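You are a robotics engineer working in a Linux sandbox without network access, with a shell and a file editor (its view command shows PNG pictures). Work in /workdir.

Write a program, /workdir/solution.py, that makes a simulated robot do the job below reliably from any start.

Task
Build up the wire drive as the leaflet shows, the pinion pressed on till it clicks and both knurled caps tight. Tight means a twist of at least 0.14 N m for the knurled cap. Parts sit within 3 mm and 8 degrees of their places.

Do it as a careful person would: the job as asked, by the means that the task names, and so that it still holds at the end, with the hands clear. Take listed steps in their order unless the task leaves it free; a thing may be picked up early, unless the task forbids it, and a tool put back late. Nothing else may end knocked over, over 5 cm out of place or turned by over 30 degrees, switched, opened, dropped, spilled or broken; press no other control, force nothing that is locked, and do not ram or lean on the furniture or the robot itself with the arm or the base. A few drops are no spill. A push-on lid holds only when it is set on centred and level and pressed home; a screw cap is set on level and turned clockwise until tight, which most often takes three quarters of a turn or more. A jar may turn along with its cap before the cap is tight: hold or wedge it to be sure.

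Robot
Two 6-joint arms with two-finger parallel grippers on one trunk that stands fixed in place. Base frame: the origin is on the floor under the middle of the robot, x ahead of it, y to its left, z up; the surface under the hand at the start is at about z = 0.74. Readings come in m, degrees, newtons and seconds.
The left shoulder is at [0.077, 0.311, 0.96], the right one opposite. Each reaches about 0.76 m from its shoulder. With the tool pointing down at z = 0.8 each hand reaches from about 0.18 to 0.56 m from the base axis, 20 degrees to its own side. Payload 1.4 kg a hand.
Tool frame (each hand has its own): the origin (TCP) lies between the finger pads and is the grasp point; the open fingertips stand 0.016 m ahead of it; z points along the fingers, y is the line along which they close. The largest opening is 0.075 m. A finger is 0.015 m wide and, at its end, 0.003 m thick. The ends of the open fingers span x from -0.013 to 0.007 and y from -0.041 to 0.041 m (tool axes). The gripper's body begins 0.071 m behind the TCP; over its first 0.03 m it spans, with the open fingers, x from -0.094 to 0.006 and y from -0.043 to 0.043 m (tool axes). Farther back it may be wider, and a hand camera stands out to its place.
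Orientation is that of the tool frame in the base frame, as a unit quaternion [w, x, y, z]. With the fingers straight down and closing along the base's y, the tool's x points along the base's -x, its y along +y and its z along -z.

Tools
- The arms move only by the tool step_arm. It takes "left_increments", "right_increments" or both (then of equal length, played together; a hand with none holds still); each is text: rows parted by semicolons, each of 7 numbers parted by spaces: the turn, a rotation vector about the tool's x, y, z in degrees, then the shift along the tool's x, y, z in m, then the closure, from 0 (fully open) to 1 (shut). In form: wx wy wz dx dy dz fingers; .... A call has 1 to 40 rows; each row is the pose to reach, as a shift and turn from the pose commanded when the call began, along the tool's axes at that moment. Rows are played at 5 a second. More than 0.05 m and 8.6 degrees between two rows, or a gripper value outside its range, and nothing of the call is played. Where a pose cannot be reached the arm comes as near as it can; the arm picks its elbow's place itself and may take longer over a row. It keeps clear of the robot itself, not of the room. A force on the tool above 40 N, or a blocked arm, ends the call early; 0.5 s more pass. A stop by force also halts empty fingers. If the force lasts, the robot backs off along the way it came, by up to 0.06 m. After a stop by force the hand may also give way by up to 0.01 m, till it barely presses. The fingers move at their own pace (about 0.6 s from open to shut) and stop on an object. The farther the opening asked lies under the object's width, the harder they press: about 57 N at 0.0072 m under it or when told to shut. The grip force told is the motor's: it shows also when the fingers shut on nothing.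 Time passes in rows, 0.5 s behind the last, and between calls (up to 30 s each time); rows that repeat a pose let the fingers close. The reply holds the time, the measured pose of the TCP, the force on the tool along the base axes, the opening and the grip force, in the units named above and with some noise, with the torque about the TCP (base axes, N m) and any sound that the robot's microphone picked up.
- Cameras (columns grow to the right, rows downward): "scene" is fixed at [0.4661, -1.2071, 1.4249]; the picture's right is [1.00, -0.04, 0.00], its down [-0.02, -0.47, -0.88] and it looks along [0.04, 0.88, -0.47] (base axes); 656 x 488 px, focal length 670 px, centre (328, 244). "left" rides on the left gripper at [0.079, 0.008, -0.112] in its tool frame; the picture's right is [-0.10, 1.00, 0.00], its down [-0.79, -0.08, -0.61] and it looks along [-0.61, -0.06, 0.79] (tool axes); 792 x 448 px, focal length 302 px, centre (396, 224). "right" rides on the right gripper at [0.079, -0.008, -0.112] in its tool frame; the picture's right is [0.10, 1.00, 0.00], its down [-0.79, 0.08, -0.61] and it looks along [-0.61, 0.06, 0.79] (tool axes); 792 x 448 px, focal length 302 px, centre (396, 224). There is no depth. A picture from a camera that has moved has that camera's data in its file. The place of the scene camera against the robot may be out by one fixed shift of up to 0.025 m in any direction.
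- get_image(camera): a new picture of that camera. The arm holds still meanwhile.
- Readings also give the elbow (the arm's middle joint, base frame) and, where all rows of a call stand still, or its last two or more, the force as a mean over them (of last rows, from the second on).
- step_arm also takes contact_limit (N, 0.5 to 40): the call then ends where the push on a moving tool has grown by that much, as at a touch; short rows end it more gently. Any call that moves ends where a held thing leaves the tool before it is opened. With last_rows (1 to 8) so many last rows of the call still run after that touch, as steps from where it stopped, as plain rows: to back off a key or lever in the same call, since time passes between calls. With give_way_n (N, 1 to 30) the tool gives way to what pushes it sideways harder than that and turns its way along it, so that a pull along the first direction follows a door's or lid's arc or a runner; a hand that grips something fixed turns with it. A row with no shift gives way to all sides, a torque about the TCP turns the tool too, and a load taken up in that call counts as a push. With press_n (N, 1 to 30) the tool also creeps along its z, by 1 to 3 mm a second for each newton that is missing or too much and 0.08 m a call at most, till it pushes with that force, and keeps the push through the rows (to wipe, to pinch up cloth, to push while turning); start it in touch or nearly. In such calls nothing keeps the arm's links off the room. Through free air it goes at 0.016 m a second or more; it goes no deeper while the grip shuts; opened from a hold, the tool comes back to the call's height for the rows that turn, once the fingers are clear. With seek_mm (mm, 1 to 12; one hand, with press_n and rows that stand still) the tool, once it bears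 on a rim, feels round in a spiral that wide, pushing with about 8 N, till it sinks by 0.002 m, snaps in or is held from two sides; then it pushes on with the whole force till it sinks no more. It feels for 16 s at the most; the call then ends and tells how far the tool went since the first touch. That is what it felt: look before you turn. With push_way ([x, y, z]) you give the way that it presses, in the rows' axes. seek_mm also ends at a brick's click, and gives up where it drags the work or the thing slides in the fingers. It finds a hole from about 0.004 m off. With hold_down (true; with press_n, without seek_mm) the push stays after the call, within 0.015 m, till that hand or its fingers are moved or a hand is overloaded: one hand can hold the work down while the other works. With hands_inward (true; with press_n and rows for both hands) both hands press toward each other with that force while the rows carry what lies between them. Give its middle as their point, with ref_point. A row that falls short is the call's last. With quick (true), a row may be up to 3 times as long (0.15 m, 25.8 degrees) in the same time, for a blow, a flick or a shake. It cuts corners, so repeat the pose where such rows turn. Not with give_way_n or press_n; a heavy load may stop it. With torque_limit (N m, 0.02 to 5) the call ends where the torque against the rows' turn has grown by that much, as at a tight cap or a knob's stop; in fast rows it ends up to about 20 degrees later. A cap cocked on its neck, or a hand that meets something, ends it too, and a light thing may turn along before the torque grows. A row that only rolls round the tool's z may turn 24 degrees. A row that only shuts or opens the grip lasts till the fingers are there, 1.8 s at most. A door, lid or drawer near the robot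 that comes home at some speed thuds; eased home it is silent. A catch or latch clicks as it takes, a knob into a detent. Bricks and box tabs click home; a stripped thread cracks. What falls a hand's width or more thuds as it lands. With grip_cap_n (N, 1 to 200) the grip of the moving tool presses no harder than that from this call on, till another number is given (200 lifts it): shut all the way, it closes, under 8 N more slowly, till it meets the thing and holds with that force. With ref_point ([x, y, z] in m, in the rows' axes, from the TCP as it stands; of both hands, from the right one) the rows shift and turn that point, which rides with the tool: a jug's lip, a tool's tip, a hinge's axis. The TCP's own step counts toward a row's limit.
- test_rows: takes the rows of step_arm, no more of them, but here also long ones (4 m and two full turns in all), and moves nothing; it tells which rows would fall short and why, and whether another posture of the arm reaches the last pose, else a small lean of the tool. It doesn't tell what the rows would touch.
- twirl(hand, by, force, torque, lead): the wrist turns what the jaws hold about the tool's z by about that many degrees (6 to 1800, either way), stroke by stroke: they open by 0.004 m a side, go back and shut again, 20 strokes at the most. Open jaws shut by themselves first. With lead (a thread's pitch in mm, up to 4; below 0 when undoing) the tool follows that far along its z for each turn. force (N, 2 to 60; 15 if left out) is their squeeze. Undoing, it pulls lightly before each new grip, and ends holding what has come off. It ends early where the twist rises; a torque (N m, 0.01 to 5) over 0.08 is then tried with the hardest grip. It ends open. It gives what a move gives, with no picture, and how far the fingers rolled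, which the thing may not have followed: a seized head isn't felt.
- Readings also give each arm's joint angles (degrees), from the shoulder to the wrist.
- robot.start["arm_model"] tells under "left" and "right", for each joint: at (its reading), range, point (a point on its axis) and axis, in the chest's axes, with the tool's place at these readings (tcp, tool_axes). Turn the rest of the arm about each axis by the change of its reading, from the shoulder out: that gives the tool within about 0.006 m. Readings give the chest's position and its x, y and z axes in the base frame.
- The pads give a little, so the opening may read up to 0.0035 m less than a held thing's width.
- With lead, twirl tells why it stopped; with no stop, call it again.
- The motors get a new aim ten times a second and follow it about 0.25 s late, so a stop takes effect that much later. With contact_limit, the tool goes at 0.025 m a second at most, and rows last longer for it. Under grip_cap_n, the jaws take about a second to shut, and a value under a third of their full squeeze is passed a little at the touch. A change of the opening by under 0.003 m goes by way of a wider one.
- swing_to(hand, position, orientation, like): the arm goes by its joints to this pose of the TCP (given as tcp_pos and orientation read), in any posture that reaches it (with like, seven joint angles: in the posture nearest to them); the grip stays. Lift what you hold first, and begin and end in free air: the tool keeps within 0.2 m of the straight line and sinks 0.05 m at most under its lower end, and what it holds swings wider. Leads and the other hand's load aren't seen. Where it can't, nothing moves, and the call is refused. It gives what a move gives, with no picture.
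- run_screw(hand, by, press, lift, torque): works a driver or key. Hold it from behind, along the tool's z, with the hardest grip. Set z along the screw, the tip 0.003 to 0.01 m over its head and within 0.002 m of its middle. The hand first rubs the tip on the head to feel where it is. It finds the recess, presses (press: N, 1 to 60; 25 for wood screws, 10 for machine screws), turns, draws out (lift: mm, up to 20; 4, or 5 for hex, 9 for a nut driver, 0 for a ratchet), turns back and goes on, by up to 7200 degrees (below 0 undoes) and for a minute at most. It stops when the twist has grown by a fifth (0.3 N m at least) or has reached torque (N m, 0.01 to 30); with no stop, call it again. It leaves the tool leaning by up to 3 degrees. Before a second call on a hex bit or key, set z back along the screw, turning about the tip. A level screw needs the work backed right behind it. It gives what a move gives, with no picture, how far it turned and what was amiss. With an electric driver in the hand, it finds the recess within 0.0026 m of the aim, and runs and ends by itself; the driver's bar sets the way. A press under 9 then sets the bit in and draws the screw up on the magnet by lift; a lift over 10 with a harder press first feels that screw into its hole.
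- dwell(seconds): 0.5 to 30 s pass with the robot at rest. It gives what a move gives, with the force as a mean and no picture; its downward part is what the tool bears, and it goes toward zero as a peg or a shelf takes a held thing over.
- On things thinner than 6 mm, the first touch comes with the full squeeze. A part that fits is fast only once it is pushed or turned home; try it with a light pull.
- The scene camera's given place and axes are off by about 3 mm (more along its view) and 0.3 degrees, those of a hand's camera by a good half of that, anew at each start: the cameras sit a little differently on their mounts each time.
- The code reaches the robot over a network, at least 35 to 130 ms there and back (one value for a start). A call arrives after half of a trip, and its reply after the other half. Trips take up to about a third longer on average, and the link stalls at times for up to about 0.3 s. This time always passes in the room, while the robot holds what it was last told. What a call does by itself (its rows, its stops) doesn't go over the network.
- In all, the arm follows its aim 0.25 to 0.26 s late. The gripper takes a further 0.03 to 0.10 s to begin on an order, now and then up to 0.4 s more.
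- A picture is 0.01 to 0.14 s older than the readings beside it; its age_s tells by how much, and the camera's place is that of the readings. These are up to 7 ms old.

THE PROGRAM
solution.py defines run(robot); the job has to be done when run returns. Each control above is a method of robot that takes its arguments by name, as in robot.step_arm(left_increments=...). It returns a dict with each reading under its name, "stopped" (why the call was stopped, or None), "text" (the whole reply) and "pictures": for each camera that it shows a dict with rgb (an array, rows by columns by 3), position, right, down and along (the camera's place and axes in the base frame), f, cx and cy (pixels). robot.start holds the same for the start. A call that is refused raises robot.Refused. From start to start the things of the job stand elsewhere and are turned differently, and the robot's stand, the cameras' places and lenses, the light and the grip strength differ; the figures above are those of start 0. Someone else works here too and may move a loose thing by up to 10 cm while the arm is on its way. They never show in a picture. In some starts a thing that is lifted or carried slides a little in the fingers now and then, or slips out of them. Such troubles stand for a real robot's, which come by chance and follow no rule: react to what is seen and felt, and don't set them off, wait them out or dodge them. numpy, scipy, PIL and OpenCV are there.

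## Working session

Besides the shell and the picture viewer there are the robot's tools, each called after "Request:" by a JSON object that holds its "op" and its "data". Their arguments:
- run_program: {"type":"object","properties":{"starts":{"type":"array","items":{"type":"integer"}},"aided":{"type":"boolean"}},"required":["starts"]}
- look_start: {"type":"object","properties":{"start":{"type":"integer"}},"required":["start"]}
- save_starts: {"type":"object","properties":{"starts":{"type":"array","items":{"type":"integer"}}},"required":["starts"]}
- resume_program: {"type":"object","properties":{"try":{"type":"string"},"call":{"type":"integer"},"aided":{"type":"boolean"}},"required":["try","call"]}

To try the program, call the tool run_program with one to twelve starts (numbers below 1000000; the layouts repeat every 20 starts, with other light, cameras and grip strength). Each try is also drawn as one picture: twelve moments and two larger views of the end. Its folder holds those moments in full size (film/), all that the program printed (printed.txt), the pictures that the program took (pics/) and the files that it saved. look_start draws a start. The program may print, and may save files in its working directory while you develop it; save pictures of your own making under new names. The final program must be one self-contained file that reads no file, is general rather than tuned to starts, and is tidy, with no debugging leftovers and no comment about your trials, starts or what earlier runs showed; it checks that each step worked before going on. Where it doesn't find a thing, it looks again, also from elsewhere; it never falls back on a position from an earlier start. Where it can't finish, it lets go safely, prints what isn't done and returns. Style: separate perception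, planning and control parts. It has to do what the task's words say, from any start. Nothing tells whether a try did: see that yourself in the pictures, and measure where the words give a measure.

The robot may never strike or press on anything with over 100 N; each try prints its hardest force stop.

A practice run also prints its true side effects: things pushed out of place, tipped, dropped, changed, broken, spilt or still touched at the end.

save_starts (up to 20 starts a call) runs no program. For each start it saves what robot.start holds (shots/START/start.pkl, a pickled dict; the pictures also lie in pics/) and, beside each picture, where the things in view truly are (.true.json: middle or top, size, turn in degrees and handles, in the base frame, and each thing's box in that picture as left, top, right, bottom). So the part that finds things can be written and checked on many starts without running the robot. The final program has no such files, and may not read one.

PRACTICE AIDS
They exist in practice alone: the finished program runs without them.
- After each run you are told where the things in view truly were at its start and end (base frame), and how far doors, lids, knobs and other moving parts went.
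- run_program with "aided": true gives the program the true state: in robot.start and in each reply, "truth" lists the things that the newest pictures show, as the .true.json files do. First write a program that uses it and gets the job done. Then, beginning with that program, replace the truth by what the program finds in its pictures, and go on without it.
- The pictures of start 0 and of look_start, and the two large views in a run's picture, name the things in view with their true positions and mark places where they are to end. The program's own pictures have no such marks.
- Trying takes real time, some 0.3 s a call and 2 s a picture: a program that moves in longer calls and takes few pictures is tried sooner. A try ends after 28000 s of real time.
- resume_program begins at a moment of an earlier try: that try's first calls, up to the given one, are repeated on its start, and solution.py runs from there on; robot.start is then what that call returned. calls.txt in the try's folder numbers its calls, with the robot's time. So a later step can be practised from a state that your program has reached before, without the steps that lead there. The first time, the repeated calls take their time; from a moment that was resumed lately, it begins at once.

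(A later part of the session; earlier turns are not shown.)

```bash
cd /workdir && ls && wc -l src/* && cat build.py && cat devlog.py
```

```text
__pycache__
_all.py
_res.py
arm_fit.py
ba0.py
base.py
build.py
crop.py
dev.py
dev2.py
devlog.py
ed.py
exp_cap.py
exp_fric.py
exp_seek.py
exp_survey.py
find_test.out
find_test.py
fing_fit.py
fr.py
hdata.pkl
hdata.py
intr.py
kd.pkl
kin.py
kinfit.py
kinfit2.py
kv.py
lay.py
layouts.pkl
miss.py
mont.py
ortho.py
part_fit.py
parts_view.py
pfit.py
pics
plate.pkl
plate2.pkl
plate2.py
plate_fit.py
res.py
runs
sdata.py
shots
show.py
sk.py
solution.py
src
src_v1
start0
sv.py
t1.py
t10.py
t11.py
t12.py
t13.py
t14.py
t2.py
t3.py
t3a.out
t3b.out
t4.py
t5.py
t6.py
t7.py
t8.py
t9.py
ts.py
v
  125 src/a_geometry.py
  164 src/b_shape.py
  190 src/c_models.py
  220 src/d_fit.py
  124 src/e_find.py
  156 src/f_chain.py
  272 src/g_plan.py
  195 src/h_hand.py
  106 src/i_look.py
  193 src/j_work.py
   83 src/k_job.py
 1828 total
import glob,sys
src=''.join(open(f).read() for f in sorted(glob.glob('/workdir/src/*.py')))
if 'final' in sys.argv: src=''.join(l for l in src.splitlines(True) if not l.rstrip().endswith('#D'))
else:
    src+='\n'+open('/workdir/devlog.py').read()
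    for a in sys.argv[1:]: src+='\n'+open(a).read()
compile(src,'s','exec');open('/workdir/solution.py','w').write(src)
import pickle,os,time,copy
_n=[0];_t0=time.process_time();_now=[0];_calls=[0]
np.set_printoptions(precision=1,suppress=True,linewidth=200)
def log(*a):
    with open('log.txt','a') as f: print(*a,file=f)
def clock(): return 'call %d t=%.0f cpu=%.0f'%(_calls[0],_now[0],time.process_time()-_t0)
def mm(v): return np.round(np.asarray(v)*1e3,1)
def mmd(a,b):
    if a is None:return ''
    s=np.r_[b[:3,3]-a[:3,3],turn_vector(b@inverse(a))];return '[%.1f %.1f %.1f|%.1f %.1f %.1f]'%(*s[:3]*1e3,*np.degrees(s[3:]))
def extra(h):
    t=' ## '.join(l for l in h.text.split('\n') if "joints allow" not in l and not l.startswith(('time_s','left_','right_','chest','truth','stops so far')))
    return t.replace('the force on the tool changed by as much as was asked','LIMIT').replace('; the commanded pose now lies on the row\'s line, as far along as the tool got','')[:300]
_rig=[None];_ri=Rig.__init__
def _init(s,r): _rig[0]=s;_ri(s,r)
Rig.__init__=_init
def keep(hand,picture,scene):
    _n[0]+=1;log('  pic',_n[0],clock())
    st=dict(calibration=hand.calibration,loose=[(p.kind.name,p.frame,p.score) for p in scene.loose],fitted=[(p.kind.name,p.frame) for p in scene.fitted],holders={k.name:f for k,f in scene.holders.items()})
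    pic={**picture,'rgb':cv2.imencode('.png',np.asarray(picture['rgb']))[1]}
    pickle.dump(dict(picture=pic,side=hand.side,tool=hand.tool,mount=hand.mount,gap=hand.gap,angles=hand.angles,held=hand.held,load=hand.load and hand.load.kind.name,truth=_truth[0],call=_calls[0],
      hands={s:{k:getattr(h,k) for k in ('command','drift','mount','stated_mount','opening','fingers_found')} for s,h in _rig[0].hands.items()},correction=hand.correction,opening=hand.opening,hold=hand.load and hand.load.kind.holds.index(hand.hold),cal={k:v for k,v in hand.calibration.__dict__.items() if k!='chains'},
      **{k:v for k,v in st.items() if k!='calibration'}),open('k%03d.pkl'%_n[0],'wb'))
class Spy:
    def __init__(s,r):
        s.r=r;s.start=r.start;s.Refused=r.Refused;_truth[0]=r.start.get('truth');pickle.dump(dict(r.start),open('start.pkl','wb'))
    def __getattr__(s,n):
        def call(**k):
            out=getattr(s.r,n)(**k);_calls[0]+=1;_now[0]=out.get('time_s',_now[0])
            if out.get('truth') is not None and n=='get_image': _truth[0]=out['truth']
            return out
        return call
_truth=[None];_run=run
def run(robot):
    try: return _run(Spy(robot))
    except BaseException:
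        import traceback;log(traceback.format_exc());print(traceback.format_exc()[-400:])
    finally: log('END',clock())
def truly(kind,frame):
    """true offset of the nearest part of this kind from the frame"""
    best=''
    key={'drive gear':'gear','inlet pressure arm':'inlet','outlet pressure arm':'outlet'}.get(kind.name,kind.name);d0=1
    half={PINION:10.3,GEAR:11,ROLL:6,CAP:8.3,BLUE_GUIDE:8.7,BRASS_GUIDE:8.7,INLET_ARM:16.3,OUTLET_ARM:16.3,TENSIONER:11}[kind]*MM
    for t in _truth[0] or ():
        if key in t['name']:
            yaw=0 if kind.is_round else wrap(t['yaw']+90)
            off={INLET_ARM:(0.0122,-0.0292,0),OUTLET_ARM:(0.0122,0.0292,0),TENSIONER:(-0.0445,0,0)}.get(kind,(0,0,0))
            p=np.array(t['centre'])+turn_z(yaw)@off-(0.52,-0.05,0.808+half)-frame[:3,3]
            if np.linalg.norm(p[:2])<d0: d0=np.linalg.norm(p[:2]);best='TRUE %s yaw %.0f tilt %s'%(mm(p),wrap(t['yaw']+90),t.get('tilt'))
    return best
```

```bash
cd /workdir && cat src/a_geometry.py src/b_shape.py src/c_models.py
```

```text
import copy
import itertools

import cv2
import numpy as np
from scipy.spatial import ConvexHull
from scipy.spatial.transform import Rotation

MM = 1e-3
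UP = np.array([0.0, 0.0, 1.0])


# ----------------------------------------------------------------------------
# Geometry. Poses are 4 x 4 matrices; lengths are in m, and angles in degrees
# except within rotation vectors.
# ----------------------------------------------------------------------------

def unit(v):
    v = np.asarray(v, float)
    return v / np.maximum(np.linalg.norm(v, axis=-1, keepdims=True), 1e-12)


def wrap(angle):
    return (angle + 180.0) % 360.0 - 180.0


def turn(vector):
    return cv2.Rodrigues(np.asarray(vector, float))[0]


def turn_vector(matrix):
    return cv2.Rodrigues(np.ascontiguousarray(matrix[:3, :3]))[0].ravel()


def turn_z(angle):
    return turn(UP * np.radians(angle))


def pose(position=(0.0, 0.0, 0.0), rotation=None):
    result = np.eye(4)
    result[:3, 3] = position
    if rotation is not None:
        result[:3, :3] = rotation
    return result


def level_pose(position, yaw=0.0):
    return pose(position, turn_z(yaw))


def inverse(frame):
    return pose(-frame[:3, :3].T @ frame[:3, 3], frame[:3, :3].T)


def apply(frame, points):
    return np.asarray(points, float) @ frame[:3, :3].T + frame[:3, 3]


def shifted(frame, offset):
    return pose(frame[:3, 3] + offset, frame[:3, :3])


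def raised(frame, height):
    return shifted(frame, UP * height)


def turned_about(frame, point, rotation):
    return pose(point + rotation @ (frame[:3, 3] - point), rotation @ frame[:3, :3])


def nudged(frame, step):
    """The frame after a small shift and turn along its own axes."""
    return frame @ pose(step[:3], turn(step[3:]))


def step_between(first, second):
    relative = inverse(first) @ second
    return np.r_[relative[:3, 3], turn_vector(relative)]


def distance_between(first, second):
    """How far two poses lie apart: a length and an angle."""
    step = step_between(first, second)
    return np.linalg.norm(step[:3]), np.degrees(np.linalg.norm(step[3:]))


def blend(first, second, share):
    return nudged(first, share * step_between(first, second))


def yaw_of(frame):
    return np.degrees(np.arctan2(frame[1, 0] - frame[0, 1], frame[0, 0] + frame[1, 1]))


def lean_of(frame):
    return np.degrees(np.arccos(np.clip(frame[2, 2], -1.0, 1.0)))


def slid_to(frame, other):
    """The frame, slid and turned on the level to where the other is."""
    return pose(np.r_[other[:2, 3], frame[2, 3]], turn_z(yaw_of(other @ inverse(frame))) @ frame[:3, :3])


def spread(shift_mm, turn_deg):
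    """Covariance of a pose along its own axes."""
    return np.diag(np.r_[np.ones(3) * shift_mm * MM, np.radians(np.ones(3) * turn_deg)] ** 2)


def carrier(relative):
    """Turns a small step of one frame into that of a frame fixed to it at `relative`."""
    back = relative[:3, :3].T
    x, y, z = relative[:3, 3]
    lever = np.array([[0, z, -y], [-z, 0, x], [y, -x, 0]])
    return np.block([[back, back @ lever], [np.zeros((3, 3)), back]])


def carried(covariance, relative):
    return carrier(relative) @ covariance @ carrier(relative).T


def resting_doubt(frame, reach):
    """Covariance of the pose of a thing that may have slid and turned by so many mm and degrees."""
    return carried(spread((reach, reach, 1), (0.4, 0.4, reach)), pose(rotation=frame[:3, :3]))


# ----------------------------------------------------------------------------
# Shapes: convex solids, for hiding and collisions, and the edges they show.
# Their figures are given in mm.
# ----------------------------------------------------------------------------

class Shape:
    """An edge sample is a point on the axis of a rounded edge. It shows while the cosine
    between its outward direction and the direction to the eye lies within its range."""

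    SPACING = 1.6
    OUTLINE, CREASE, NOOK, PAINT = (-0.72, 0.72), (-0.72, 1.1), (0.72, 1.1), (0.1, 1.1)

    def __init__(self):
        self.solids, self.rows = [], []

    def solid(self, corners):
        corners = np.asarray(corners, float) * MM
        hull = ConvexHull(corners)
        middle = (corners.min(0) + corners.max(0)) / 2
        self.solids.append((np.unique(np.round(hull.equations, 7), axis=0), middle,
                            np.linalg.norm(corners - middle, axis=1).max(), corners))
        return self

    @staticmethod
    def creases(hull):
        """Each edge of a hull: its two corners, its outward direction and the sine of half its bend."""
        normals = {}
        for face, plane in zip(hull.simplices, hull.equations):
            for pair in itertools.combinations(sorted(face), 2):
                normals.setdefault(pair, []).append(plane[:3])
        edges = [(i, j, a + b, np.linalg.norm(a - b) / 2) for (i, j), (a, b) in sorted(normals.items())]
        return [edge for edge in edges if edge[3] > 0.15]

    def samples(self, points, tangents, outward, radius, shows):
        count = len(points)
        full = [np.broadcast_to(a, (count, 3)) for a in (np.asarray(points) * MM, unit(tangents), unit(outward))]
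        rest = np.tile([radius * MM, *shows, len(self.solids) - 1], (count, 1))
        self.rows.append(np.hstack(full + [rest]))

    def line(self, start, end, outward, shows, radius=0.0):
        start, end = np.asarray(start, float), np.asarray(end, float)
        count = max(1, round(np.linalg.norm(end - start) / self.SPACING))
        shares = (np.arange(count)[:, None] + 0.5) / count
        self.samples(start + shares * (end - start), end - start, outward, radius, shows)
        return self

    @staticmethod
    def spokes(axis, count):
        first = unit(np.cross(axis, [1, 0, 0] if abs(axis[0]) < 0.9 else [0, 1, 0]))
        angles = np.arange(count)[:, None] * 2 * np.pi / count
        return np.cos(angles) * first + np.sin(angles) * np.cross(axis, first)

    def ring(self, middle, radius, shows, outward=0.0, axis=UP, rounding=0.0, upward=1.0):
        spokes = self.spokes(axis, max(16, 4 * round(2 * np.pi * radius / self.SPACING / 4)))
        self.samples(middle + spokes * radius, np.cross(axis, spokes),
                     outward * spokes + upward * axis, rounding, shows)
        return self

    def rod(self, start, end, radius, rounding=0.0, foot=OUTLINE, head=OUTLINE, sides=True):
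        start, end = np.asarray(start, float), np.asarray(end, float)
        axis = unit(end - start)
        spokes = self.spokes(axis, 12) * radius
        self.solid(np.vstack([start + spokes, end + spokes]))
        for spoke in self.spokes(axis, 4) if sides else ():
            self.line(start + axis * rounding, end - axis * rounding, spoke, (-0.7071, 0.7071), radius)
        if head:
            self.ring(end - axis * rounding, radius - rounding, head, 1.0, axis, rounding)
        if foot == self.NOOK:
            self.ring(start, radius, foot, 1.0, axis)
        elif foot:
            self.ring(start + axis * rounding, radius - rounding, foot, 1.0, axis, rounding, -1.0)
        return self

    def pin(self, x, y, radius, low, high, rounding=0.0, **ends):
        return self.rod((x, y, low), (x, y, high), radius, rounding, **ends)

    def block(self, corners, rounding=0.0, creases=False, bare=lambda middle: False):
        """The convex hull of the corners, grown by the rounding. `bare` leaves edges out."""
        corners = np.asarray(corners, float)
        self.solid(corners + rounding * np.sign(corners - corners.mean(0)))
        for i, j, outward, sine in self.creases(ConvexHull(corners)):
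            if not bare((corners[i] + corners[j]) / 2):
                self.line(corners[i], corners[j], outward, (-sine, 1.1 if creases else sine), rounding)
        return self

    def prism(self, outline, low, high, **options):
        return self.block([(x, y, z) for z in (low, high) for x, y in outline], **options)

    def box(self, x, y, z, rounding=0.0, **options):
        core = [(low + rounding, high - rounding) for low, high in (x, y, z)]
        return self.block(list(itertools.product(*core)), rounding, **options)

    def mass(self, x, y, z):
        """A box whose edges are not looked for."""
        return self.solid(list(itertools.product(x, y, z)))

    def slot(self, x, y, z):
        corners = np.array([(x[0], y[0], z), (x[1], y[0], z), (x[1], y[1], z), (x[0], y[1], z)])
        for a, b in zip(corners, np.roll(corners, -1, 0)):
            self.line(a, b, UP, self.PAINT)
        return self

    @staticmethod
    def skin(corners, spacing):
        """Points spread over the faces of a hull."""
        points = []
        for a, b, c in corners[ConvexHull(corners).simplices]:
            count = 1 + int(np.linalg.norm([b - a, c - a, c - b], axis=1).max() / spacing)
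            u, v = np.triu_indices(count + 1)
            points.append(a + (np.outer(v - u, b - a) + np.outer(u, c - a)) / count)
        points = np.vstack(points)
        return np.vstack([corners, points[np.unique(np.round(points / spacing), axis=0, return_index=True)[1]]])

    def done(self, spacing=4):
        self.cloud = np.vstack([self.skin(solid[3], spacing * MM) for solid in self.solids])
        rows = np.vstack(self.rows) if self.rows else np.zeros((0, 13))
        self.points, self.tangents, self.outward = rows[:, 0:3], rows[:, 3:6], rows[:, 6:9]
        self.radius, self.least, self.most, self.owner = rows[:, 9:13].T
        self.corners = np.vstack([solid[3] for solid in self.solids])
        self.middle = (self.corners.min(0) + self.corners.max(0)) / 2
        self.size = np.linalg.norm(self.corners - self.middle, axis=1).max()
        return self

    def edges(self, eye):
        """Each sample's point as seen from the eye, and whether it faces the eye."""
        sight = eye - self.points
        sight -= self.tangents * np.sum(sight * self.tangents, axis=1, keepdims=True)
        reach = np.linalg.norm(sight, axis=1, keepdims=True)
        sight /= reach
        facing = np.sum(sight * self.outward, axis=1)
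        side = np.cross(self.tangents, sight)
        side *= np.where(np.sum(side * self.outward, axis=1) < 0, -1.0, 1.0)[:, None]
        radius = self.radius[:, None]
        return self.points + radius * unit(side + sight * radius / reach), (facing > self.least) & (facing <= self.most)

    def hides(self, eye, points, margin=-0.3 * MM, owner=None):
        """Which points lie behind this shape, grown by the margin."""
        hidden = np.zeros(len(points), bool)
        rays = points - eye
        lengths = np.linalg.norm(rays, axis=1)
        for index, (planes, middle, size, _) in enumerate(self.solids):
            along = rays @ (middle - eye) / lengths
            near = np.sum((middle - eye) ** 2) - along ** 2 < (size + abs(margin)) ** 2
            near = np.flatnonzero(near & ~hidden if owner is None else near & ~hidden & (owner != index))
            if len(near):
                rate = rays[near] @ planes[:, :3].T
                rate[np.abs(rate) < 1e-12] = 1e-12
                meets = (margin - planes[:, :3] @ eye - planes[:, 3]) / rate
                enters = np.where(rate < 0, meets, 0.0).max(1)
                leaves = np.where(rate > 0, meets, np.inf).min(1)
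                hidden[near] = (enters < leaves) & (enters < 1 - 0.5 * MM / lengths[near])
        return hidden

    def gap(self, points):
        """Roughly the least distance of the points from this shape; below 0 if one lies within."""
        return min((points @ planes[:, :3].T + planes[:, 3]).max(1).min() for planes, *_ in self.solids)

    def meets(self, here, other, there):
        """Whether this shape and another overlap by more than a millimetre."""
        if np.linalg.norm(apply(here, self.middle) - apply(there, other.middle)) > self.size + other.size:
            return False
        return other.gap(apply(inverse(there) @ here, self.cloud)) < -1 * MM


# ----------------------------------------------------------------------------
# Models of the housing, the hand and the parts. The housing's origin lies on
# its plate between the two studs, x to the back and y to the inlet; a part's
# origin lies under its bore or body, with the axes that it has when fitted.
# ----------------------------------------------------------------------------

PLATE_HEIGHT = 68 * MM
HOLDER_HEIGHT = 17.5 * MM
BENCH = -PLATE_HEIGHT
FULL_OPENING = 75 * MM
HOVER = 13 * MM
THREAD_LENGTH, THREAD_PITCH = 5 * MM, 1.25 * MM


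def housing_shape():
    front, back, half, thickness, corner = -37.6, 72.7, 107.7, 10.0, 7
    shape = Shape().mass((front, back), (-half, half), (0, -thickness))
    for start, end, outward in (((front, corner - half), (front, half - corner), (-1, 0)),
                                ((back, corner - half), (back, half - corner), (1, 0)),
                                ((front + corner, -half), (back - corner, -half), (0, -1)),
                                ((front + corner, half), (back - corner, half), (0, 1))):
        shape.line((*start, -0.3), (*end, -0.3), (*outward, 1), Shape.OUTLINE, 0.3)
        shape.line((*start, -thickness), (*end, -thickness), (*outward, -1), Shape.OUTLINE, 0.3)
    shape.slot((15.4, 22.2), (-7.2, 7.2), 0).slot((15.5, 22.1), (84.8, 99.2), 0)
    shape.pin(-14, 0, 3.9, 0, 14.9, 2.8, foot=Shape.NOOK)
    for side in (1, -1):
        shape.pin(0, side * 32, 4.9, 0, 23.9, 2.8, foot=Shape.NOOK).pin(0, side * 32, 4, 23.9, 29.7, 2.8, foot=None)
        shape.pin(-10, side * 68, 8, 0, 15, foot=Shape.NOOK, head=None)
        shape.pin(-10, side * 68, 4, 15, 35.6, 2.8, foot=Shape.NOOK)
        shape.pin(52, side * 13, 3.9, 0, 30.6, 2.8, foot=Shape.NOOK)
        shape.mass((front, back), (side * 102, side * 108), (-68, -thickness))
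        shape.mass((front, back), (side * 108, side * 128), (-68, -60))
    shape.rod((18.8, -57, 16.7), (18.8, -123.7, 16.7), 2.5, 0.3).mass((8, 30), (-102, -82), (0, 26))
    return shape.mass((-38, 45), (-28, 28), (-62, -thickness)).mass((45, 125), (-27, 27), (-68, -12)).done(20)


def finger_shape(side):
    """One finger, its inner face at y = 0. A section: z, back and front x, inner y, thickness there."""
    sections = ((15.5, -6.6, 5.3, 0, 3, 3), (-12.4, -29.6, 6.3, 0.6, 5, 7.1),
                (-36, -51, 7, 2.2, 8, 16.2), (-57, -75, 7, 2.2, 22, 27))
    rings = [np.array([(back, side * inner, z), (front, side * inner, z),
                       (back, side * thin, z), (front, side * thick, z)])
             for z, back, front, inner, thin, thick in sections]
    shape = Shape()
    for low, high in zip(rings, rings[1:]):
        shape.solid(np.vstack([low, high]))
        if high[0, 2] > -40:
            shape.line(low[3], high[3], (1, side, 0.3), Shape.OUTLINE)
        if high[0, 2] > -20:
            shape.line(low[0], high[0], (-1, -side, 0.5), Shape.OUTLINE)
            shape.line(low[0], low[1], (0, -side, 1), Shape.OUTLINE).line(low[1], low[3], (1, 0, 1), Shape.OUTLINE)
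    return shape.mass((-94, 7), (0, side * 27), (-57, -68)).done(3.5)


HOUSING = housing_shape()
FINGERS = {side: finger_shape(side) for side in (1, -1)}
PALM = Shape().mass((-94, 7), (-55, 55), (-100, -61)).done(7)
WRIST = Shape().pin(-44, 0, 36, -205, -100, head=None, foot=None, sides=False).mass(
    (68, 108), (-24, 24), (-140, -100)).mass((-10, 80), (-18, 18), (-140, -118)).done(8)
HOLDER = Shape().mass((-17, 17), (-31, 31), (-17.5, 0)).done(20)


def fingers_at(tool, opening):
    return [(shape, tool @ pose((0, side * opening / 2, 0))) for side, shape in FINGERS.items()]


def hand_cloud(opening):
    fingers = [apply(frame, shape.cloud) for shape, frame in fingers_at(np.eye(4), opening)]
    return np.vstack(fingers + [PALM.cloud, WRIST.cloud])


def finger_pair(opening):
    """The outlines of both fingers as one shape, in the tool's frame."""
    shape = Shape().mass((-94, 7), (-55, 55), (-100, -57))
    for side, finger in FINGERS.items():
        shape.rows += [rows + np.r_[0, side * opening / 2, np.zeros(10), 1] for rows in finger.rows]
    return shape.done(50)


def pressure_arm_shape(side):
    def joined(middle):
        return abs(middle[1] - side * 26) < 0.5 or abs(middle[1]) < 6 or middle[0] < -16

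    def on_seam(middle):
        return abs(middle[2] - 21) < 0.1

    x, y = -17.6, side * 19.4
    shape = Shape().pin(0, 0, 8.2, 0, 33, 0.3).ring((0, 0, 33), 4.5, Shape.PAINT)
    shape.pin(x, y, 6.7, 0, 9.2, head=None).pin(x, y, 15, 9.2, 20.7, 0.3)
    shape.pin(x, y, 7.4, 20.7, 33, foot=Shape.NOOK, head=None).ring((x, y, 33), 3.7, Shape.PAINT)
    shape.prism([(a, side * b) for a, b in ((6.3, 5), (1.6, 26), (-19.3, 26), (-18.7, 12.6), (-6.5, 5.2))],
                22.2, 33, creases=True, bare=joined)
    shape.prism([(a, side * b) for a, b in ((1.6, 26), (-19.3, 26), (-12, 49.8), (-0.4, 49.8))],
                22.2, 33, creases=True, bare=lambda middle: abs(middle[1] - side * 26) < 0.5)
    shape.box((-12, -0.4), sorted((side * 45.7, side * 66.5)), (0, 21), creases=True, bare=on_seam)
    prong = ((66.5, 21), (66.5, 33), (61, 33), (59.1, 30.2), (59.1, 21))
    return shape.block([(a, side * b, z) for a in (-12, -0.4) for b, z in prong], creases=True, bare=on_seam).done()


def guide_shape(half):
    body = Shape().box((-6, 6), (-half, half), (0, 24.6), 1.0)
    for side in (1, -1):
        body.line((side * 5.2, 1 - half, 23.8), (side * 5.2, half - 1, 23.8), (side, 0, 1), Shape.NOOK)
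        body.line((-5, side * (half - 0.8), 23.8), (5, side * (half - 0.8), 23.8), (0, side, 1), Shape.NOOK)
        body.ring((0, side * (half + 0.1), 14.5), 1.1, (0.4, 1.1), axis=np.array([0, side, 0]))
    return body.box((-3, 3), (-6.8, 6.8), (-6.9, 0), bare=lambda middle: middle[2] > -1).done()


def toothed_shape(radius, height):
    disc = Shape().pin(0, 0, radius, 0, height, head=None, foot=None)
    return disc.ring((0, 0, height), radius - 0.1, Shape.OUTLINE, 1).ring((0, 0, 0), radius - 0.1, Shape.OUTLINE, 1, upward=-1)


class Hold:
    """A way to grip a part (mm): the point between the pads, the hand's yaws in the part's frame,
    the width gripped, and how much wider the jaws may open."""

    def __init__(self, middle, yaws, width, play=16, cost=0.0):
        self.middle, self.yaws, self.cost = np.array(middle) * MM, yaws, cost
        self.width, self.play = width * MM, play * MM


class Kind:
    """A kind of part. `spots` tells what shows at some points on and around it, `entry` how far
    over its seat it meets its pin or slot, `rest` how far over the bench it stands, and `swing`
    which way it turns on its pin to clear the feed roll."""

    def __init__(self, name, shape, spots, holds, entry, is_round=False, rest=0.0, swing=0):
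        self.name, self.shape, self.holds, self.is_round, self.swing = name, shape, holds, is_round, swing
        self.spots = {stuff: np.array(points) * MM for stuff, points in spots.items()}
        self.entry, self.rest = entry * MM, rest
        self.height = shape.corners[:, 2].max()
        self.yaws = [0] if is_round else range(-90, 90, 6) if rest else range(0, 360, 6)

    def spun_like(self, frame, other):
        """A round part's pose, turned about its own axis as the other pose is."""
        return frame @ level_pose((0, 0, 0), self.is_round * yaw_of(inverse(frame) @ other))


def circle(radius, z, count=8):
    return [(x, y, z) for x, y, _ in Shape.spokes(UP, count) * radius]


def pressure_arm(name, side):
    steel = [(0, 7, 33), (-6, 12, 33), (-4, 20, 33), (-12, 26, 33), (-4, 30, 33), (-10, 35, 33), (-6, 46, 33),
             (-6, 63, 33), (-27, 19, 21), (-24, 27, 21), (-24, 11, 21), (0, -6, 33)]
    around = [(15, 0), (0, -15), (-16, -8), (-40, 19), (-34, 36), (-20, 50), (-6, 74), (8, 56), (9, 35), (12, 18)]
    spots = {"steel": [(x, side * y, z) for x, y, z in steel], "bench": [(x, side * y, 0) for x, y in around]}
    holds = [Hold((-3.5, side * 21.6, 29.5), [0, 180], 59.7, 3.5, 6),
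             Hold((-11, side * 19.4, 29.5), [side * -78, side * 102], 27.5),
             Hold((-8.5, side * 9.4, 29.5), [side * 45, side * -135], 41.8, 12, 5)]
    return Kind(name, pressure_arm_shape(side), spots, holds, 31, swing=-side)


def guide(name, half, stuff):
    spots = {stuff: [(x, y, z) for x in (-3, 3) for y in (-7, 0, 7) for z in (8, 22)],
             "wood": [(x, y, 0) for x, y in ((-11, -11), (-11, 11), (11, -11), (11, 11), (0, -17), (0, 17))]}
    holds = [Hold((0, 0, 18), [0, 180], 2 * half), Hold((2.5, 0, 20.5), [0], 2 * half, cost=2),
             Hold((0, 0, 18), [90, -90], 12, cost=6)]
    return Kind(name, guide_shape(half), spots, holds, 7, rest=HOLDER_HEIGHT)


PINION = Kind("pinion", toothed_shape(14.65, 8.5).pin(0, 0, 9, 8.5, 19.7, foot=None, head=None)
              .ring((0, 0, 20.85), 8, Shape.PAINT).done(),
              {"steel": circle(4, 21, 4) + circle(11, 8.5), "bench": circle(21, 0)},
              [Hold((0, 0, 17.5), [0], 18)], 14, True)
GEAR = Kind("drive gear", toothed_shape(21.93, 8.9).pin(0, 0, 9.15, 8.9, 22, 1.2, foot=Shape.NOOK)
            .ring((0, 0, 22), 5.05, Shape.PAINT).done(), {"cream": circle(16, 9, 12), "bench": circle(28, 0)},
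            [Hold((0, 0, 17.5), [0], 18)], 29.5, True)
ROLL = Kind("feed roll", Shape().pin(0, 0, 18.55, -0.3, 12, 1.5).ring((0, 0, 12), 12.8, Shape.PAINT)
            .ring((0, 0, 12), 15.9, Shape.PAINT).ring((0, 0, 11.4), 9.3, Shape.PAINT).done(),
            {"orange": circle(14.5, 12, 12), "bench": circle(25, 0)}, [Hold((0, 0, 8.5), [0], 37, 14)], 13, True)
CAP = Kind("knurled cap", Shape().pin(0, 0, 13, -0.1, 15.7, 0.2, head=Shape.CREASE).done(),
           {"black": circle(9, 15, 6) + circle(9, 4, 6), "bench": circle(19, 0)}, [Hold((0, 0, 11), [0], 26)], 7, True)
BLUE_GUIDE, BRASS_GUIDE = guide("blue wire guide", 9.9, "blue"), guide("brass wire guide", 10.9, "brass")
INLET_ARM, OUTLET_ARM = pressure_arm("inlet pressure arm", 1), pressure_arm("outlet pressure arm", -1)
TENSIONER = Kind("tensioner", Shape().pin(0, 0, 8, 0, 21.3, 0.3).ring((0, 0, 21.3), 4.2, Shape.PAINT)
                 .rod((8, 0, 10.7), (64.2, 0, 10.7), 2.9, foot=None, head=None)
                 .rod((64.2, 0, 10.7), (96.4, 0, 10.7), 10.75, 2.5).done(),
                 {"red": [(x, y, 13) for x in (84, 92) for y in (-5, 5)],
                  "shiny": [(x, 0, 11) for x in (-4, 4, 16, 28, 40, 52)],
                  "bench": [(x, y, 0) for x, y in ((-15, 0), (20, -11), (20, 11), (45, -11), (45, 11), (105, 0))]},
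                 [Hold((34, 0, 11), [0, 180], 6), Hold((0, 0, 14), range(-60, 61, 10), 16, cost=8)], 21)

# The leaflet's steps: a kind of part, and where its origin sits on the housing (mm).
STEPS = [(PINION, (-14, 0, 0)), (GEAR, (0, 32, 0)), (GEAR, (0, -32, 0)), (ROLL, (0, 32, 9)), (ROLL, (0, -32, 9)),
         (BLUE_GUIDE, (18.8, 92, 0)), (BRASS_GUIDE, (18.8, 0, 0)), (CAP, (0, 32, 22.6)), (CAP, (0, -32, 22.6)),
         (INLET_ARM, (52, 13, 0)), (OUTLET_ARM, (52, -13, 0)), (TENSIONER, (-10, 68, 15)), (TENSIONER, (-10, -68, 15))]
```

```bash
cd /workdir && cat src/d_fit.py src/e_find.py
```

```text
# ----------------------------------------------------------------------------
# Perception: fitting a shape's edges to pictures
# ----------------------------------------------------------------------------

FAINT_EDGE, STRONG_EDGE = 2.0, 9.0
WIDEST_SEARCH = 60


class View:
    """A picture with its camera's pose, and the shapes that may hide things in it:
    each given with its pose and a margin."""

    RIM = 2 * WIDEST_SEARCH

    def __init__(self, picture, camera, screens=()):
        self.rgb = np.asarray(picture["rgb"])
        self.image = cv2.GaussianBlur(self.rgb.astype(np.float32), (0, 0), 0.6)
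        self.focal = picture["f"]
        self.centre = np.array([picture["cx"], picture["cy"]]) - 0.5
        self.camera, self.screens, self.edge_maps = camera, list(screens), {}

    def behind(self, shape, frame):
        """The same view with one more screen."""
        view = copy.copy(self)
        view.screens = self.screens + [(shape, frame, 1.2 * MM)]
        return view

    def project(self, points):
        local = apply(inverse(self.camera), points)
        return self.centre + self.focal * local[..., :2] / np.maximum(local[..., 2:], 1e-3)

    def rays(self, pixels):
        flat = (np.asarray(pixels, float) - self.centre) / self.focal
        return np.concatenate([flat, np.ones_like(flat[..., :1])], axis=-1) @ self.camera[:3, :3].T

    def on_level(self, pixels, height):
        rays, eye = self.rays(pixels), self.camera[:3, 3]
        return eye + rays * (height - eye[2]) / np.minimum(rays[..., 2:], -1e-3)

    def shows(self, points, border=4):
        """Which points lie within the picture and behind none of its screens."""
        pixels = self.project(points)
        seen = np.all((pixels > border) & (pixels < np.array(self.rgb.shape[1::-1]) - 1 - border), axis=1)
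        seen &= apply(inverse(self.camera), points)[:, 2] > 0.02
        for shape, frame, margin in self.screens:
            back = inverse(frame)
            seen[seen] = ~shape.hides(apply(back, self.camera[:3, 3]), apply(back, points[seen]), margin)
        return seen

    def shows_well(self, shape, frame):
        points = apply(frame, shape.cloud)
        return np.linalg.norm(points[0] - self.camera[:3, 3]) < 0.36 and self.shows(points, 20).mean() > 0.9

    def colours(self, pixels):
        grid = np.asarray(pixels, np.float32)
        return cv2.remap(self.image, grid[..., 0], grid[..., 1], cv2.INTER_LINEAR, borderMode=cv2.BORDER_REPLICATE)

    def edge_map(self, sector, slack):
        """How strong an edge lies within `slack` pixels, across one of eight directions; with a rim."""
        if not self.edge_maps:
            right, down = (cv2.Sobel(self.image, cv2.CV_32F, *order, scale=0.125) for order in ((1, 0), (0, 1)))
            xx, xy, yy = (cv2.transform(a * b, np.ones((1, 3))) for a, b in ((right, right), (right, down), (down, down)))
            angles = np.arange(8) * np.pi / 8
            slopes = [np.sqrt(np.abs(c * c * xx + 2 * c * s * xy + s * s * yy))
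                      for c, s in zip(np.cos(angles).tolist(), np.sin(angles).tolist())]
            for k, crossing in enumerate(slopes):
                edge = np.clip((crossing - 1.5 * slopes[k - 4] - 1.0) / STRONG_EDGE, 0, 1)
                self.edge_maps[k, 0] = np.pad(edge, self.RIM)
        if (sector, slack) not in self.edge_maps:
            self.edge_maps[sector, slack] = cv2.dilate(self.edge_maps[sector, 0], np.ones((2 * slack + 1,) * 2, np.uint8))
        return self.edge_maps[sector, slack]


class EdgeProbe:
    """The visible edge samples of a shape in one view, and the picture's edges across each."""

    STEP = 0.5

    def __init__(self, view, shape, frame):
        self.view = view
        eye = apply(inverse(frame), view.camera[:3, 3])
        points, seen = shape.edges(eye)
        seen[seen] = view.shows(apply(frame, points[seen]))
        seen[seen] = ~shape.hides(eye, points[seen], owner=shape.owner[seen])
        self.index, self.points, self.tangents = np.flatnonzero(seen), points[seen], shape.tangents[seen]
        self.place(frame)

    def place(self, frame):
        self.pixels = self.view.project(apply(frame, self.points))
        along = self.view.project(apply(frame, self.points + self.tangents * 0.2 * MM)) - self.pixels
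        self.weight = np.minimum(1.0, np.linalg.norm(along, axis=1) * Shape.SPACING / 0.2 / 2.5)
        self.along = unit(along)
        self.normal = self.along @ np.array([[0.0, 1.0], [-1.0, 0.0]])

    def search(self, reach):
        """Notes each sample's colour steps, with their strength, within so many pixels."""
        across = np.arange(-reach - 1, reach + 1.01, self.STEP)
        line = self.pixels[:, None] + across[None, :, None] * self.normal[:, None]
        colours = sum(self.view.colours(line + k * self.along[:, None]) for k in (-1, 0, 1)) / 3
        slope = np.linalg.norm(colours[:, 2:] - colours[:, :-2], axis=2) / (2 * self.STEP)
        before, here, after = slope[:, :-2], slope[:, 1:-1], slope[:, 2:]
        peak = (here >= before) & (here > after) & (here > FAINT_EDGE)
        bend = np.minimum(before - 2 * here + after, -1e-6)
        self.offsets = across[2:-2] + self.STEP * np.clip(0.5 * (before - after) / bend, -1, 1)
        rival = cv2.dilate(here, np.ones((1, 13), np.uint8))
        self.strength = peak * np.minimum(1.0, here / STRONG_EDGE) * here / np.maximum(rival, 1e-6)

    def match(self, frame, blur):
        """Each sample's miss, in pixels, to its likeliest edge, and that edge's weight."""
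        moved = np.sum((self.view.project(apply(frame, self.points)) - self.pixels) * self.normal, axis=1)
        misses = self.offsets - moved[:, None]
        weights = self.strength / (1 + (misses / blur) ** 2) ** 2
        rows, best = np.arange(len(misses)), weights.argmax(1)
        return misses[rows, best], weights[rows, best] * self.weight

    def jacobian(self, frame):
        relative = inverse(self.view.camera) @ frame
        local = apply(relative, self.points)
        pull = np.c_[self.normal, -np.sum(self.normal * local[:, :2], axis=1) / local[:, 2]]
        pull = (pull * self.view.focal / local[:, 2:]) @ relative[:3, :3]
        return np.c_[pull, np.cross(self.points, pull)]

    def moved(self, frame, shift, covariance):
        """The likeliest pose that shifts the samples so in the picture."""
        jacobian = self.jacobian(frame)
        return nudged(frame, np.linalg.solve(jacobian.T @ jacobian / len(jacobian) + 0.05 * np.linalg.inv(covariance),
                                             jacobian.T @ (self.normal @ shift) / len(jacobian)))

    def best_shifts(self, reach, count, slack=1):
        """The shifts in the picture, within so many pixels, that lay the samples best on edges."""
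        sectors = np.round(np.arctan2(self.normal[:, 1], self.normal[:, 0]) * 8 / np.pi).astype(int) % 8
        maps, side = [self.view.edge_map(sector, slack) for sector in range(8)], 2 * reach + 1
        corners = np.round(self.pixels).astype(int) + View.RIM - reach
        corners = np.clip(corners, 0, np.array(maps[0].shape[::-1]) - side)
        score = np.zeros((side, side), np.float32)
        for (x, y), sector, weight in zip(corners.tolist(), sectors, self.weight.tolist()):
            score += weight * maps[sector][y:y + side, x:x + side]
        score = cv2.GaussianBlur(score, (0, 0), 1.0) / self.weight.sum()
        rows, columns = np.nonzero(score >= cv2.dilate(score, np.ones((7, 7), np.uint8)))
        order = np.argsort(-score[rows, columns])[:count]
        return [(score[rows[i], columns[i]], np.array([columns[i], rows[i]]) - reach) for i in order]


class Fit:
    """A fitted pose with its covariance, the share of the visible edges that the pictures
    bear out, and how many samples were visible."""

    def __init__(self, frame, covariance, score=0.0, count=0.0):
        self.frame, self.covariance, self.score, self.count = frame, covariance, score, count

    def beats(self, other):
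        """Whether it is borne out clearly better than the other fit."""
        return self.score > other.score + 0.04 + 4 / max(self.count, 1)


def fit_shape(views, shape, prior, covariance, first=None, blurs=(3.0, 1.5, 0.8)):
    """The pose that lays the shape's edges on those of the views, within the prior's covariance."""
    edge_noise = 1.0
    stiffness = np.linalg.inv(covariance)
    frame = prior if first is None else first
    probed = None
    for blur in blurs:
        if probed is None or np.any(np.array(distance_between(probed, frame)) > (1.5 * MM, 1.5)):
            probed, probes = frame, [EdgeProbe(view, shape, frame) for view in views]
            probes = [probe for probe in probes if len(probe.points) > 3]
            if not probes:
                return Fit(prior, covariance)
        for probe in probes:
            probe.place(frame)
            probe.search(round(2 * blur + 3))
        for _ in range(4):
            information, pull = stiffness.copy(), stiffness @ step_between(frame, prior)
            for probe in probes:
                misses, weights = probe.match(frame, blur)
                jacobian = probe.jacobian(frame)
                information += (jacobian.T * weights) @ jacobian / edge_noise ** 2
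                pull += (jacobian.T * weights) @ misses / edge_noise ** 2
            frame = nudged(frame, np.linalg.solve(information, pull))
    count = sum(probe.weight.sum() for probe in probes)
    score = sum(probe.match(frame, 1.5)[1].sum() for probe in probes) / count
    return Fit(frame, np.linalg.inv(information), score, count)


def spread_out(probe, prior, covariance):
    """Poses that cover the covariance once each may be shifted in the picture, with how many
    pixels such a shift may take, and how many the edges may still be off then."""
    root = np.linalg.cholesky(covariance)
    moves = probe.jacobian(prior) @ root
    shifts = np.linalg.lstsq(probe.normal, moves, rcond=0.05)[0]
    _, warps, ways = np.linalg.svd((moves - probe.normal @ shifts) / np.sqrt(len(moves)), full_matrices=False)
    slack = int(np.clip(round(warps[0]), 1, 3))
    counts = np.minimum(np.round(1.2 * warps[:3] / slack), 2)
    levels = [np.arange(-count, count + 1) * 1.7 / (count + 0.3) for count in counts]
    poses = [nudged(prior, root @ (np.array(mix) @ ways[:3])) for mix in itertools.product(*levels)
             if np.linalg.norm(mix) < 2.3]
    return poses, int(np.clip(2.5 * np.linalg.norm(shifts, 2), 4, WIDEST_SEARCH)), slack


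def search_shape(view, shape, priors, covariance, keep=3):
    """Like fit_shape, for priors that may be many pixels off: tries the best few matches."""
    trials = []
    for prior in priors:
        probe = EdgeProbe(view, shape, prior)
        if len(probe.points) > 8:
            poses, reach, slack = spread_out(probe, prior, covariance)
            for start in poses:
                probe.place(start)
                trials += [(score, prior, probe.moved(start, shift, covariance), slack, probe.weight.sum())
                           for score, shift in probe.best_shifts(reach, keep, slack)]
    best = Fit(priors[0], covariance)
    trials.sort(key=lambda trial: -trial[0])
    for score, prior, first, slack, count in trials[:keep]:
        if score < 0.75 * trials[0][0]:
            break
        fit = fit_shape([view], shape, prior, covariance, first, (slack + 2.0, 2.5, 1.5, 0.8))
        if fit.count > 0.5 * count and fit.score > best.score:
            best = fit
    return best


# ----------------------------------------------------------------------------
# Perception: finding the housing, and finding parts on the bench by their colours
# ----------------------------------------------------------------------------

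SEARCH_MIDDLE = (0.52, -0.04, 0.74 + PLATE_HEIGHT)
WORK_AREA = np.array([(-0.30, -0.56), (0.32, 0.60)])

# Each stuff's brightness, red over green and green over blue, as logarithms
# against those of the bench, and how much they vary.
STUFFS = {
    "bench": ((-0.1, 0.0, 0.0), (0.35, 0.045, 0.045)),
    "steel": ((0.28, 0.15, 0.14), (0.28, 0.05, 0.045)),
    "cream": ((0.44, 0.20, 0.25), (0.22, 0.05, 0.05)),
    "black": ((-0.65, 0.17, 0.16), (0.28, 0.07, 0.07)),
    "orange": ((0.14, 0.60, 0.48), (0.28, 0.17, 0.2)),
    "red": ((0.0, 1.0, 0.19), (0.4, 0.3, 0.09)),
    "brass": ((-0.05, 0.38, 0.85), (0.4, 0.1, 0.17)),
    "wood": ((0.0, 0.41, 0.44), (0.28, 0.055, 0.07)),
    "blue": ((0.0, -0.27, -0.38), (0.35, 0.12, 0.11)),
}
GROUNDS = ("bench", "wood")


def grid(area, step, height):
    xs, ys = (np.arange(low, high, step) for low, high in np.transpose(area))
    return np.c_[np.stack(np.meshgrid(xs, ys), axis=-1).reshape(-1, 2), np.full(len(xs) * len(ys), height)]


def find_housing(view):
    priors = [level_pose((x, y, 0)) for x in (-0.08, 0, 0.08) for y in (-0.08, 0, 0.08)]
    return search_shape(view, HOUSING, priors, spread((25, 25, 10), (3, 3, 7)), 8)


class Palette:
    """How likely each pixel of a view shows each stuff."""

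    def __init__(self, view):
        self.view = view
        logs = np.log(view.image + 8) @ np.float32([[1 / 3, 1, 0], [1 / 3, -1, 1], [1 / 3, 0, -1]])
        ground = grid(WORK_AREA, 0.01, BENCH)
        columns, rows = view.project(ground[view.shows(ground)]).astype(int).T
        samples = logs[rows, columns] if len(rows) > 30 else logs.reshape(-1, 3)
        blueness = -samples[:, 1] - samples[:, 2]
        logs -= np.median(samples[blueness > np.percentile(blueness, 80) - 0.12], axis=0)
        likes = {stuff: np.exp(-0.5 * np.sum(((logs - np.float32(mean)) / np.float32(deviation)) ** 2, axis=2))
                 for stuff, (mean, deviation) in STUFFS.items()}
        total = sum(likes.values()) + 0.004
        self.shares = {stuff: like / total for stuff, like in likes.items()}
        self.shares["shiny"] = np.maximum(self.shares["steel"], 0.6 * (1 - self.shares["bench"] - self.shares["red"]))

    def share(self, stuff, points):
        pixels = np.round(self.view.project(points)).astype(int)
        inside = np.all((pixels >= 0) & (pixels < self.shares[stuff].shape[::-1]), axis=-1)
        return self.shares[stuff][pixels[..., 1] * inside, pixels[..., 0] * inside] * inside

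    def likeness(self, kind, origins, rotation):
        """How well the colours bear out a part of this kind at each origin, from 0 to 1."""
        score = np.ones(len(origins))
        for stuff, spots in kind.spots.items():
            hopeful = score > 0.3
            points = origins[hopeful, None] + spots @ rotation.T
            share = self.share(stuff, points)
            if stuff in GROUNDS:
                share = 0.17 + 0.83 * np.maximum(share, self.share(stuff, points + UP * kind.height))
            score[hopeful] *= 0.1 + 0.9 * share.mean(1)
        return score

    def guesses(self, kind, area, count):
        """The likeliest places within an area, each as a list of upright poses that differ in yaw."""
        stuff, spots = next(iter(kind.spots.items()))
        anchors = grid(area, 2.5 * MM, BENCH + kind.rest + spots[0, 2])
        anchors = anchors[self.share(stuff, anchors) > 0.4]
        anchors = anchors[self.view.shows(anchors) & (np.linalg.norm(anchors - self.view.camera[:3, 3], axis=1) < 0.52)]
        trials = []
        for yaw in kind.yaws:
            origins = anchors - turn_z(yaw) @ spots[0]
            middles = origins + turn_z(yaw) @ kind.shape.middle
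            trials.append(np.c_[self.likeness(kind, origins, turn_z(yaw)), np.full(len(origins), yaw), origins, middles])
        trials, places = np.vstack(trials), []
        trials = trials[trials[:, 0] > 0.3]
        trials = trials[np.argsort(-trials[:, 0])]
        while len(places) < count and len(trials):
            near = np.linalg.norm(trials[:, 5:] - trials[0, 5:], axis=1) < 20 * MM
            rivals, trials, poses = trials[near], trials[~near], []
            while len(poses) < 5 and len(rivals):
                poses.append(level_pose(rivals[0, 2:5], rivals[0, 1]))
                rivals = rivals[(np.abs(wrap(rivals[:, 1] - rivals[0, 1])) > 10) & (rivals[:, 0] > 0.8 * rivals[0, 0])]
            places.append(poses)
        return places


class Part:
    """A part, with how well the best picture bore it out and from how far that was taken."""

    def __init__(self, kind, frame, score=1.0, distance=0.0):
        self.kind, self.frame, self.score, self.distance = kind, frame, score, distance

    @property
    def middle(self):
        return apply(self.frame, self.kind.shape.middle)

    @property
    def rise(self):
        """How far to lift it before it is carried off."""
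        return HOVER + self.kind.entry * (self.middle[2] > BENCH + 22 * MM)

    def is_like(self, other):
        length, angle = distance_between(self.kind.spun_like(self.frame, other.frame), other.frame)
        return self.kind is other.kind and length < 12 * MM and angle < 20

    def meets(self, other):
        return self.kind.shape.meets(self.frame, other.kind.shape, other.frame)


def sight_part(palette, kind, guesses):
    """The part that a picture may show near one of these poses; its score joins its colours' and its edges'."""
    view, guess = palette.view, guesses[0]
    if kind.rest:
        view = view.behind(HOLDER, guess)
    fit = search_shape(view, kind.shape, guesses, resting_doubt(guess, 3), 2)
    score = fit.score * palette.likeness(kind, fit.frame[None, :3, 3], fit.frame[:3, :3])[0]
    return Part(kind, slid_to(guess, fit.frame), score, distance_between(view.camera, guess)[0])
```

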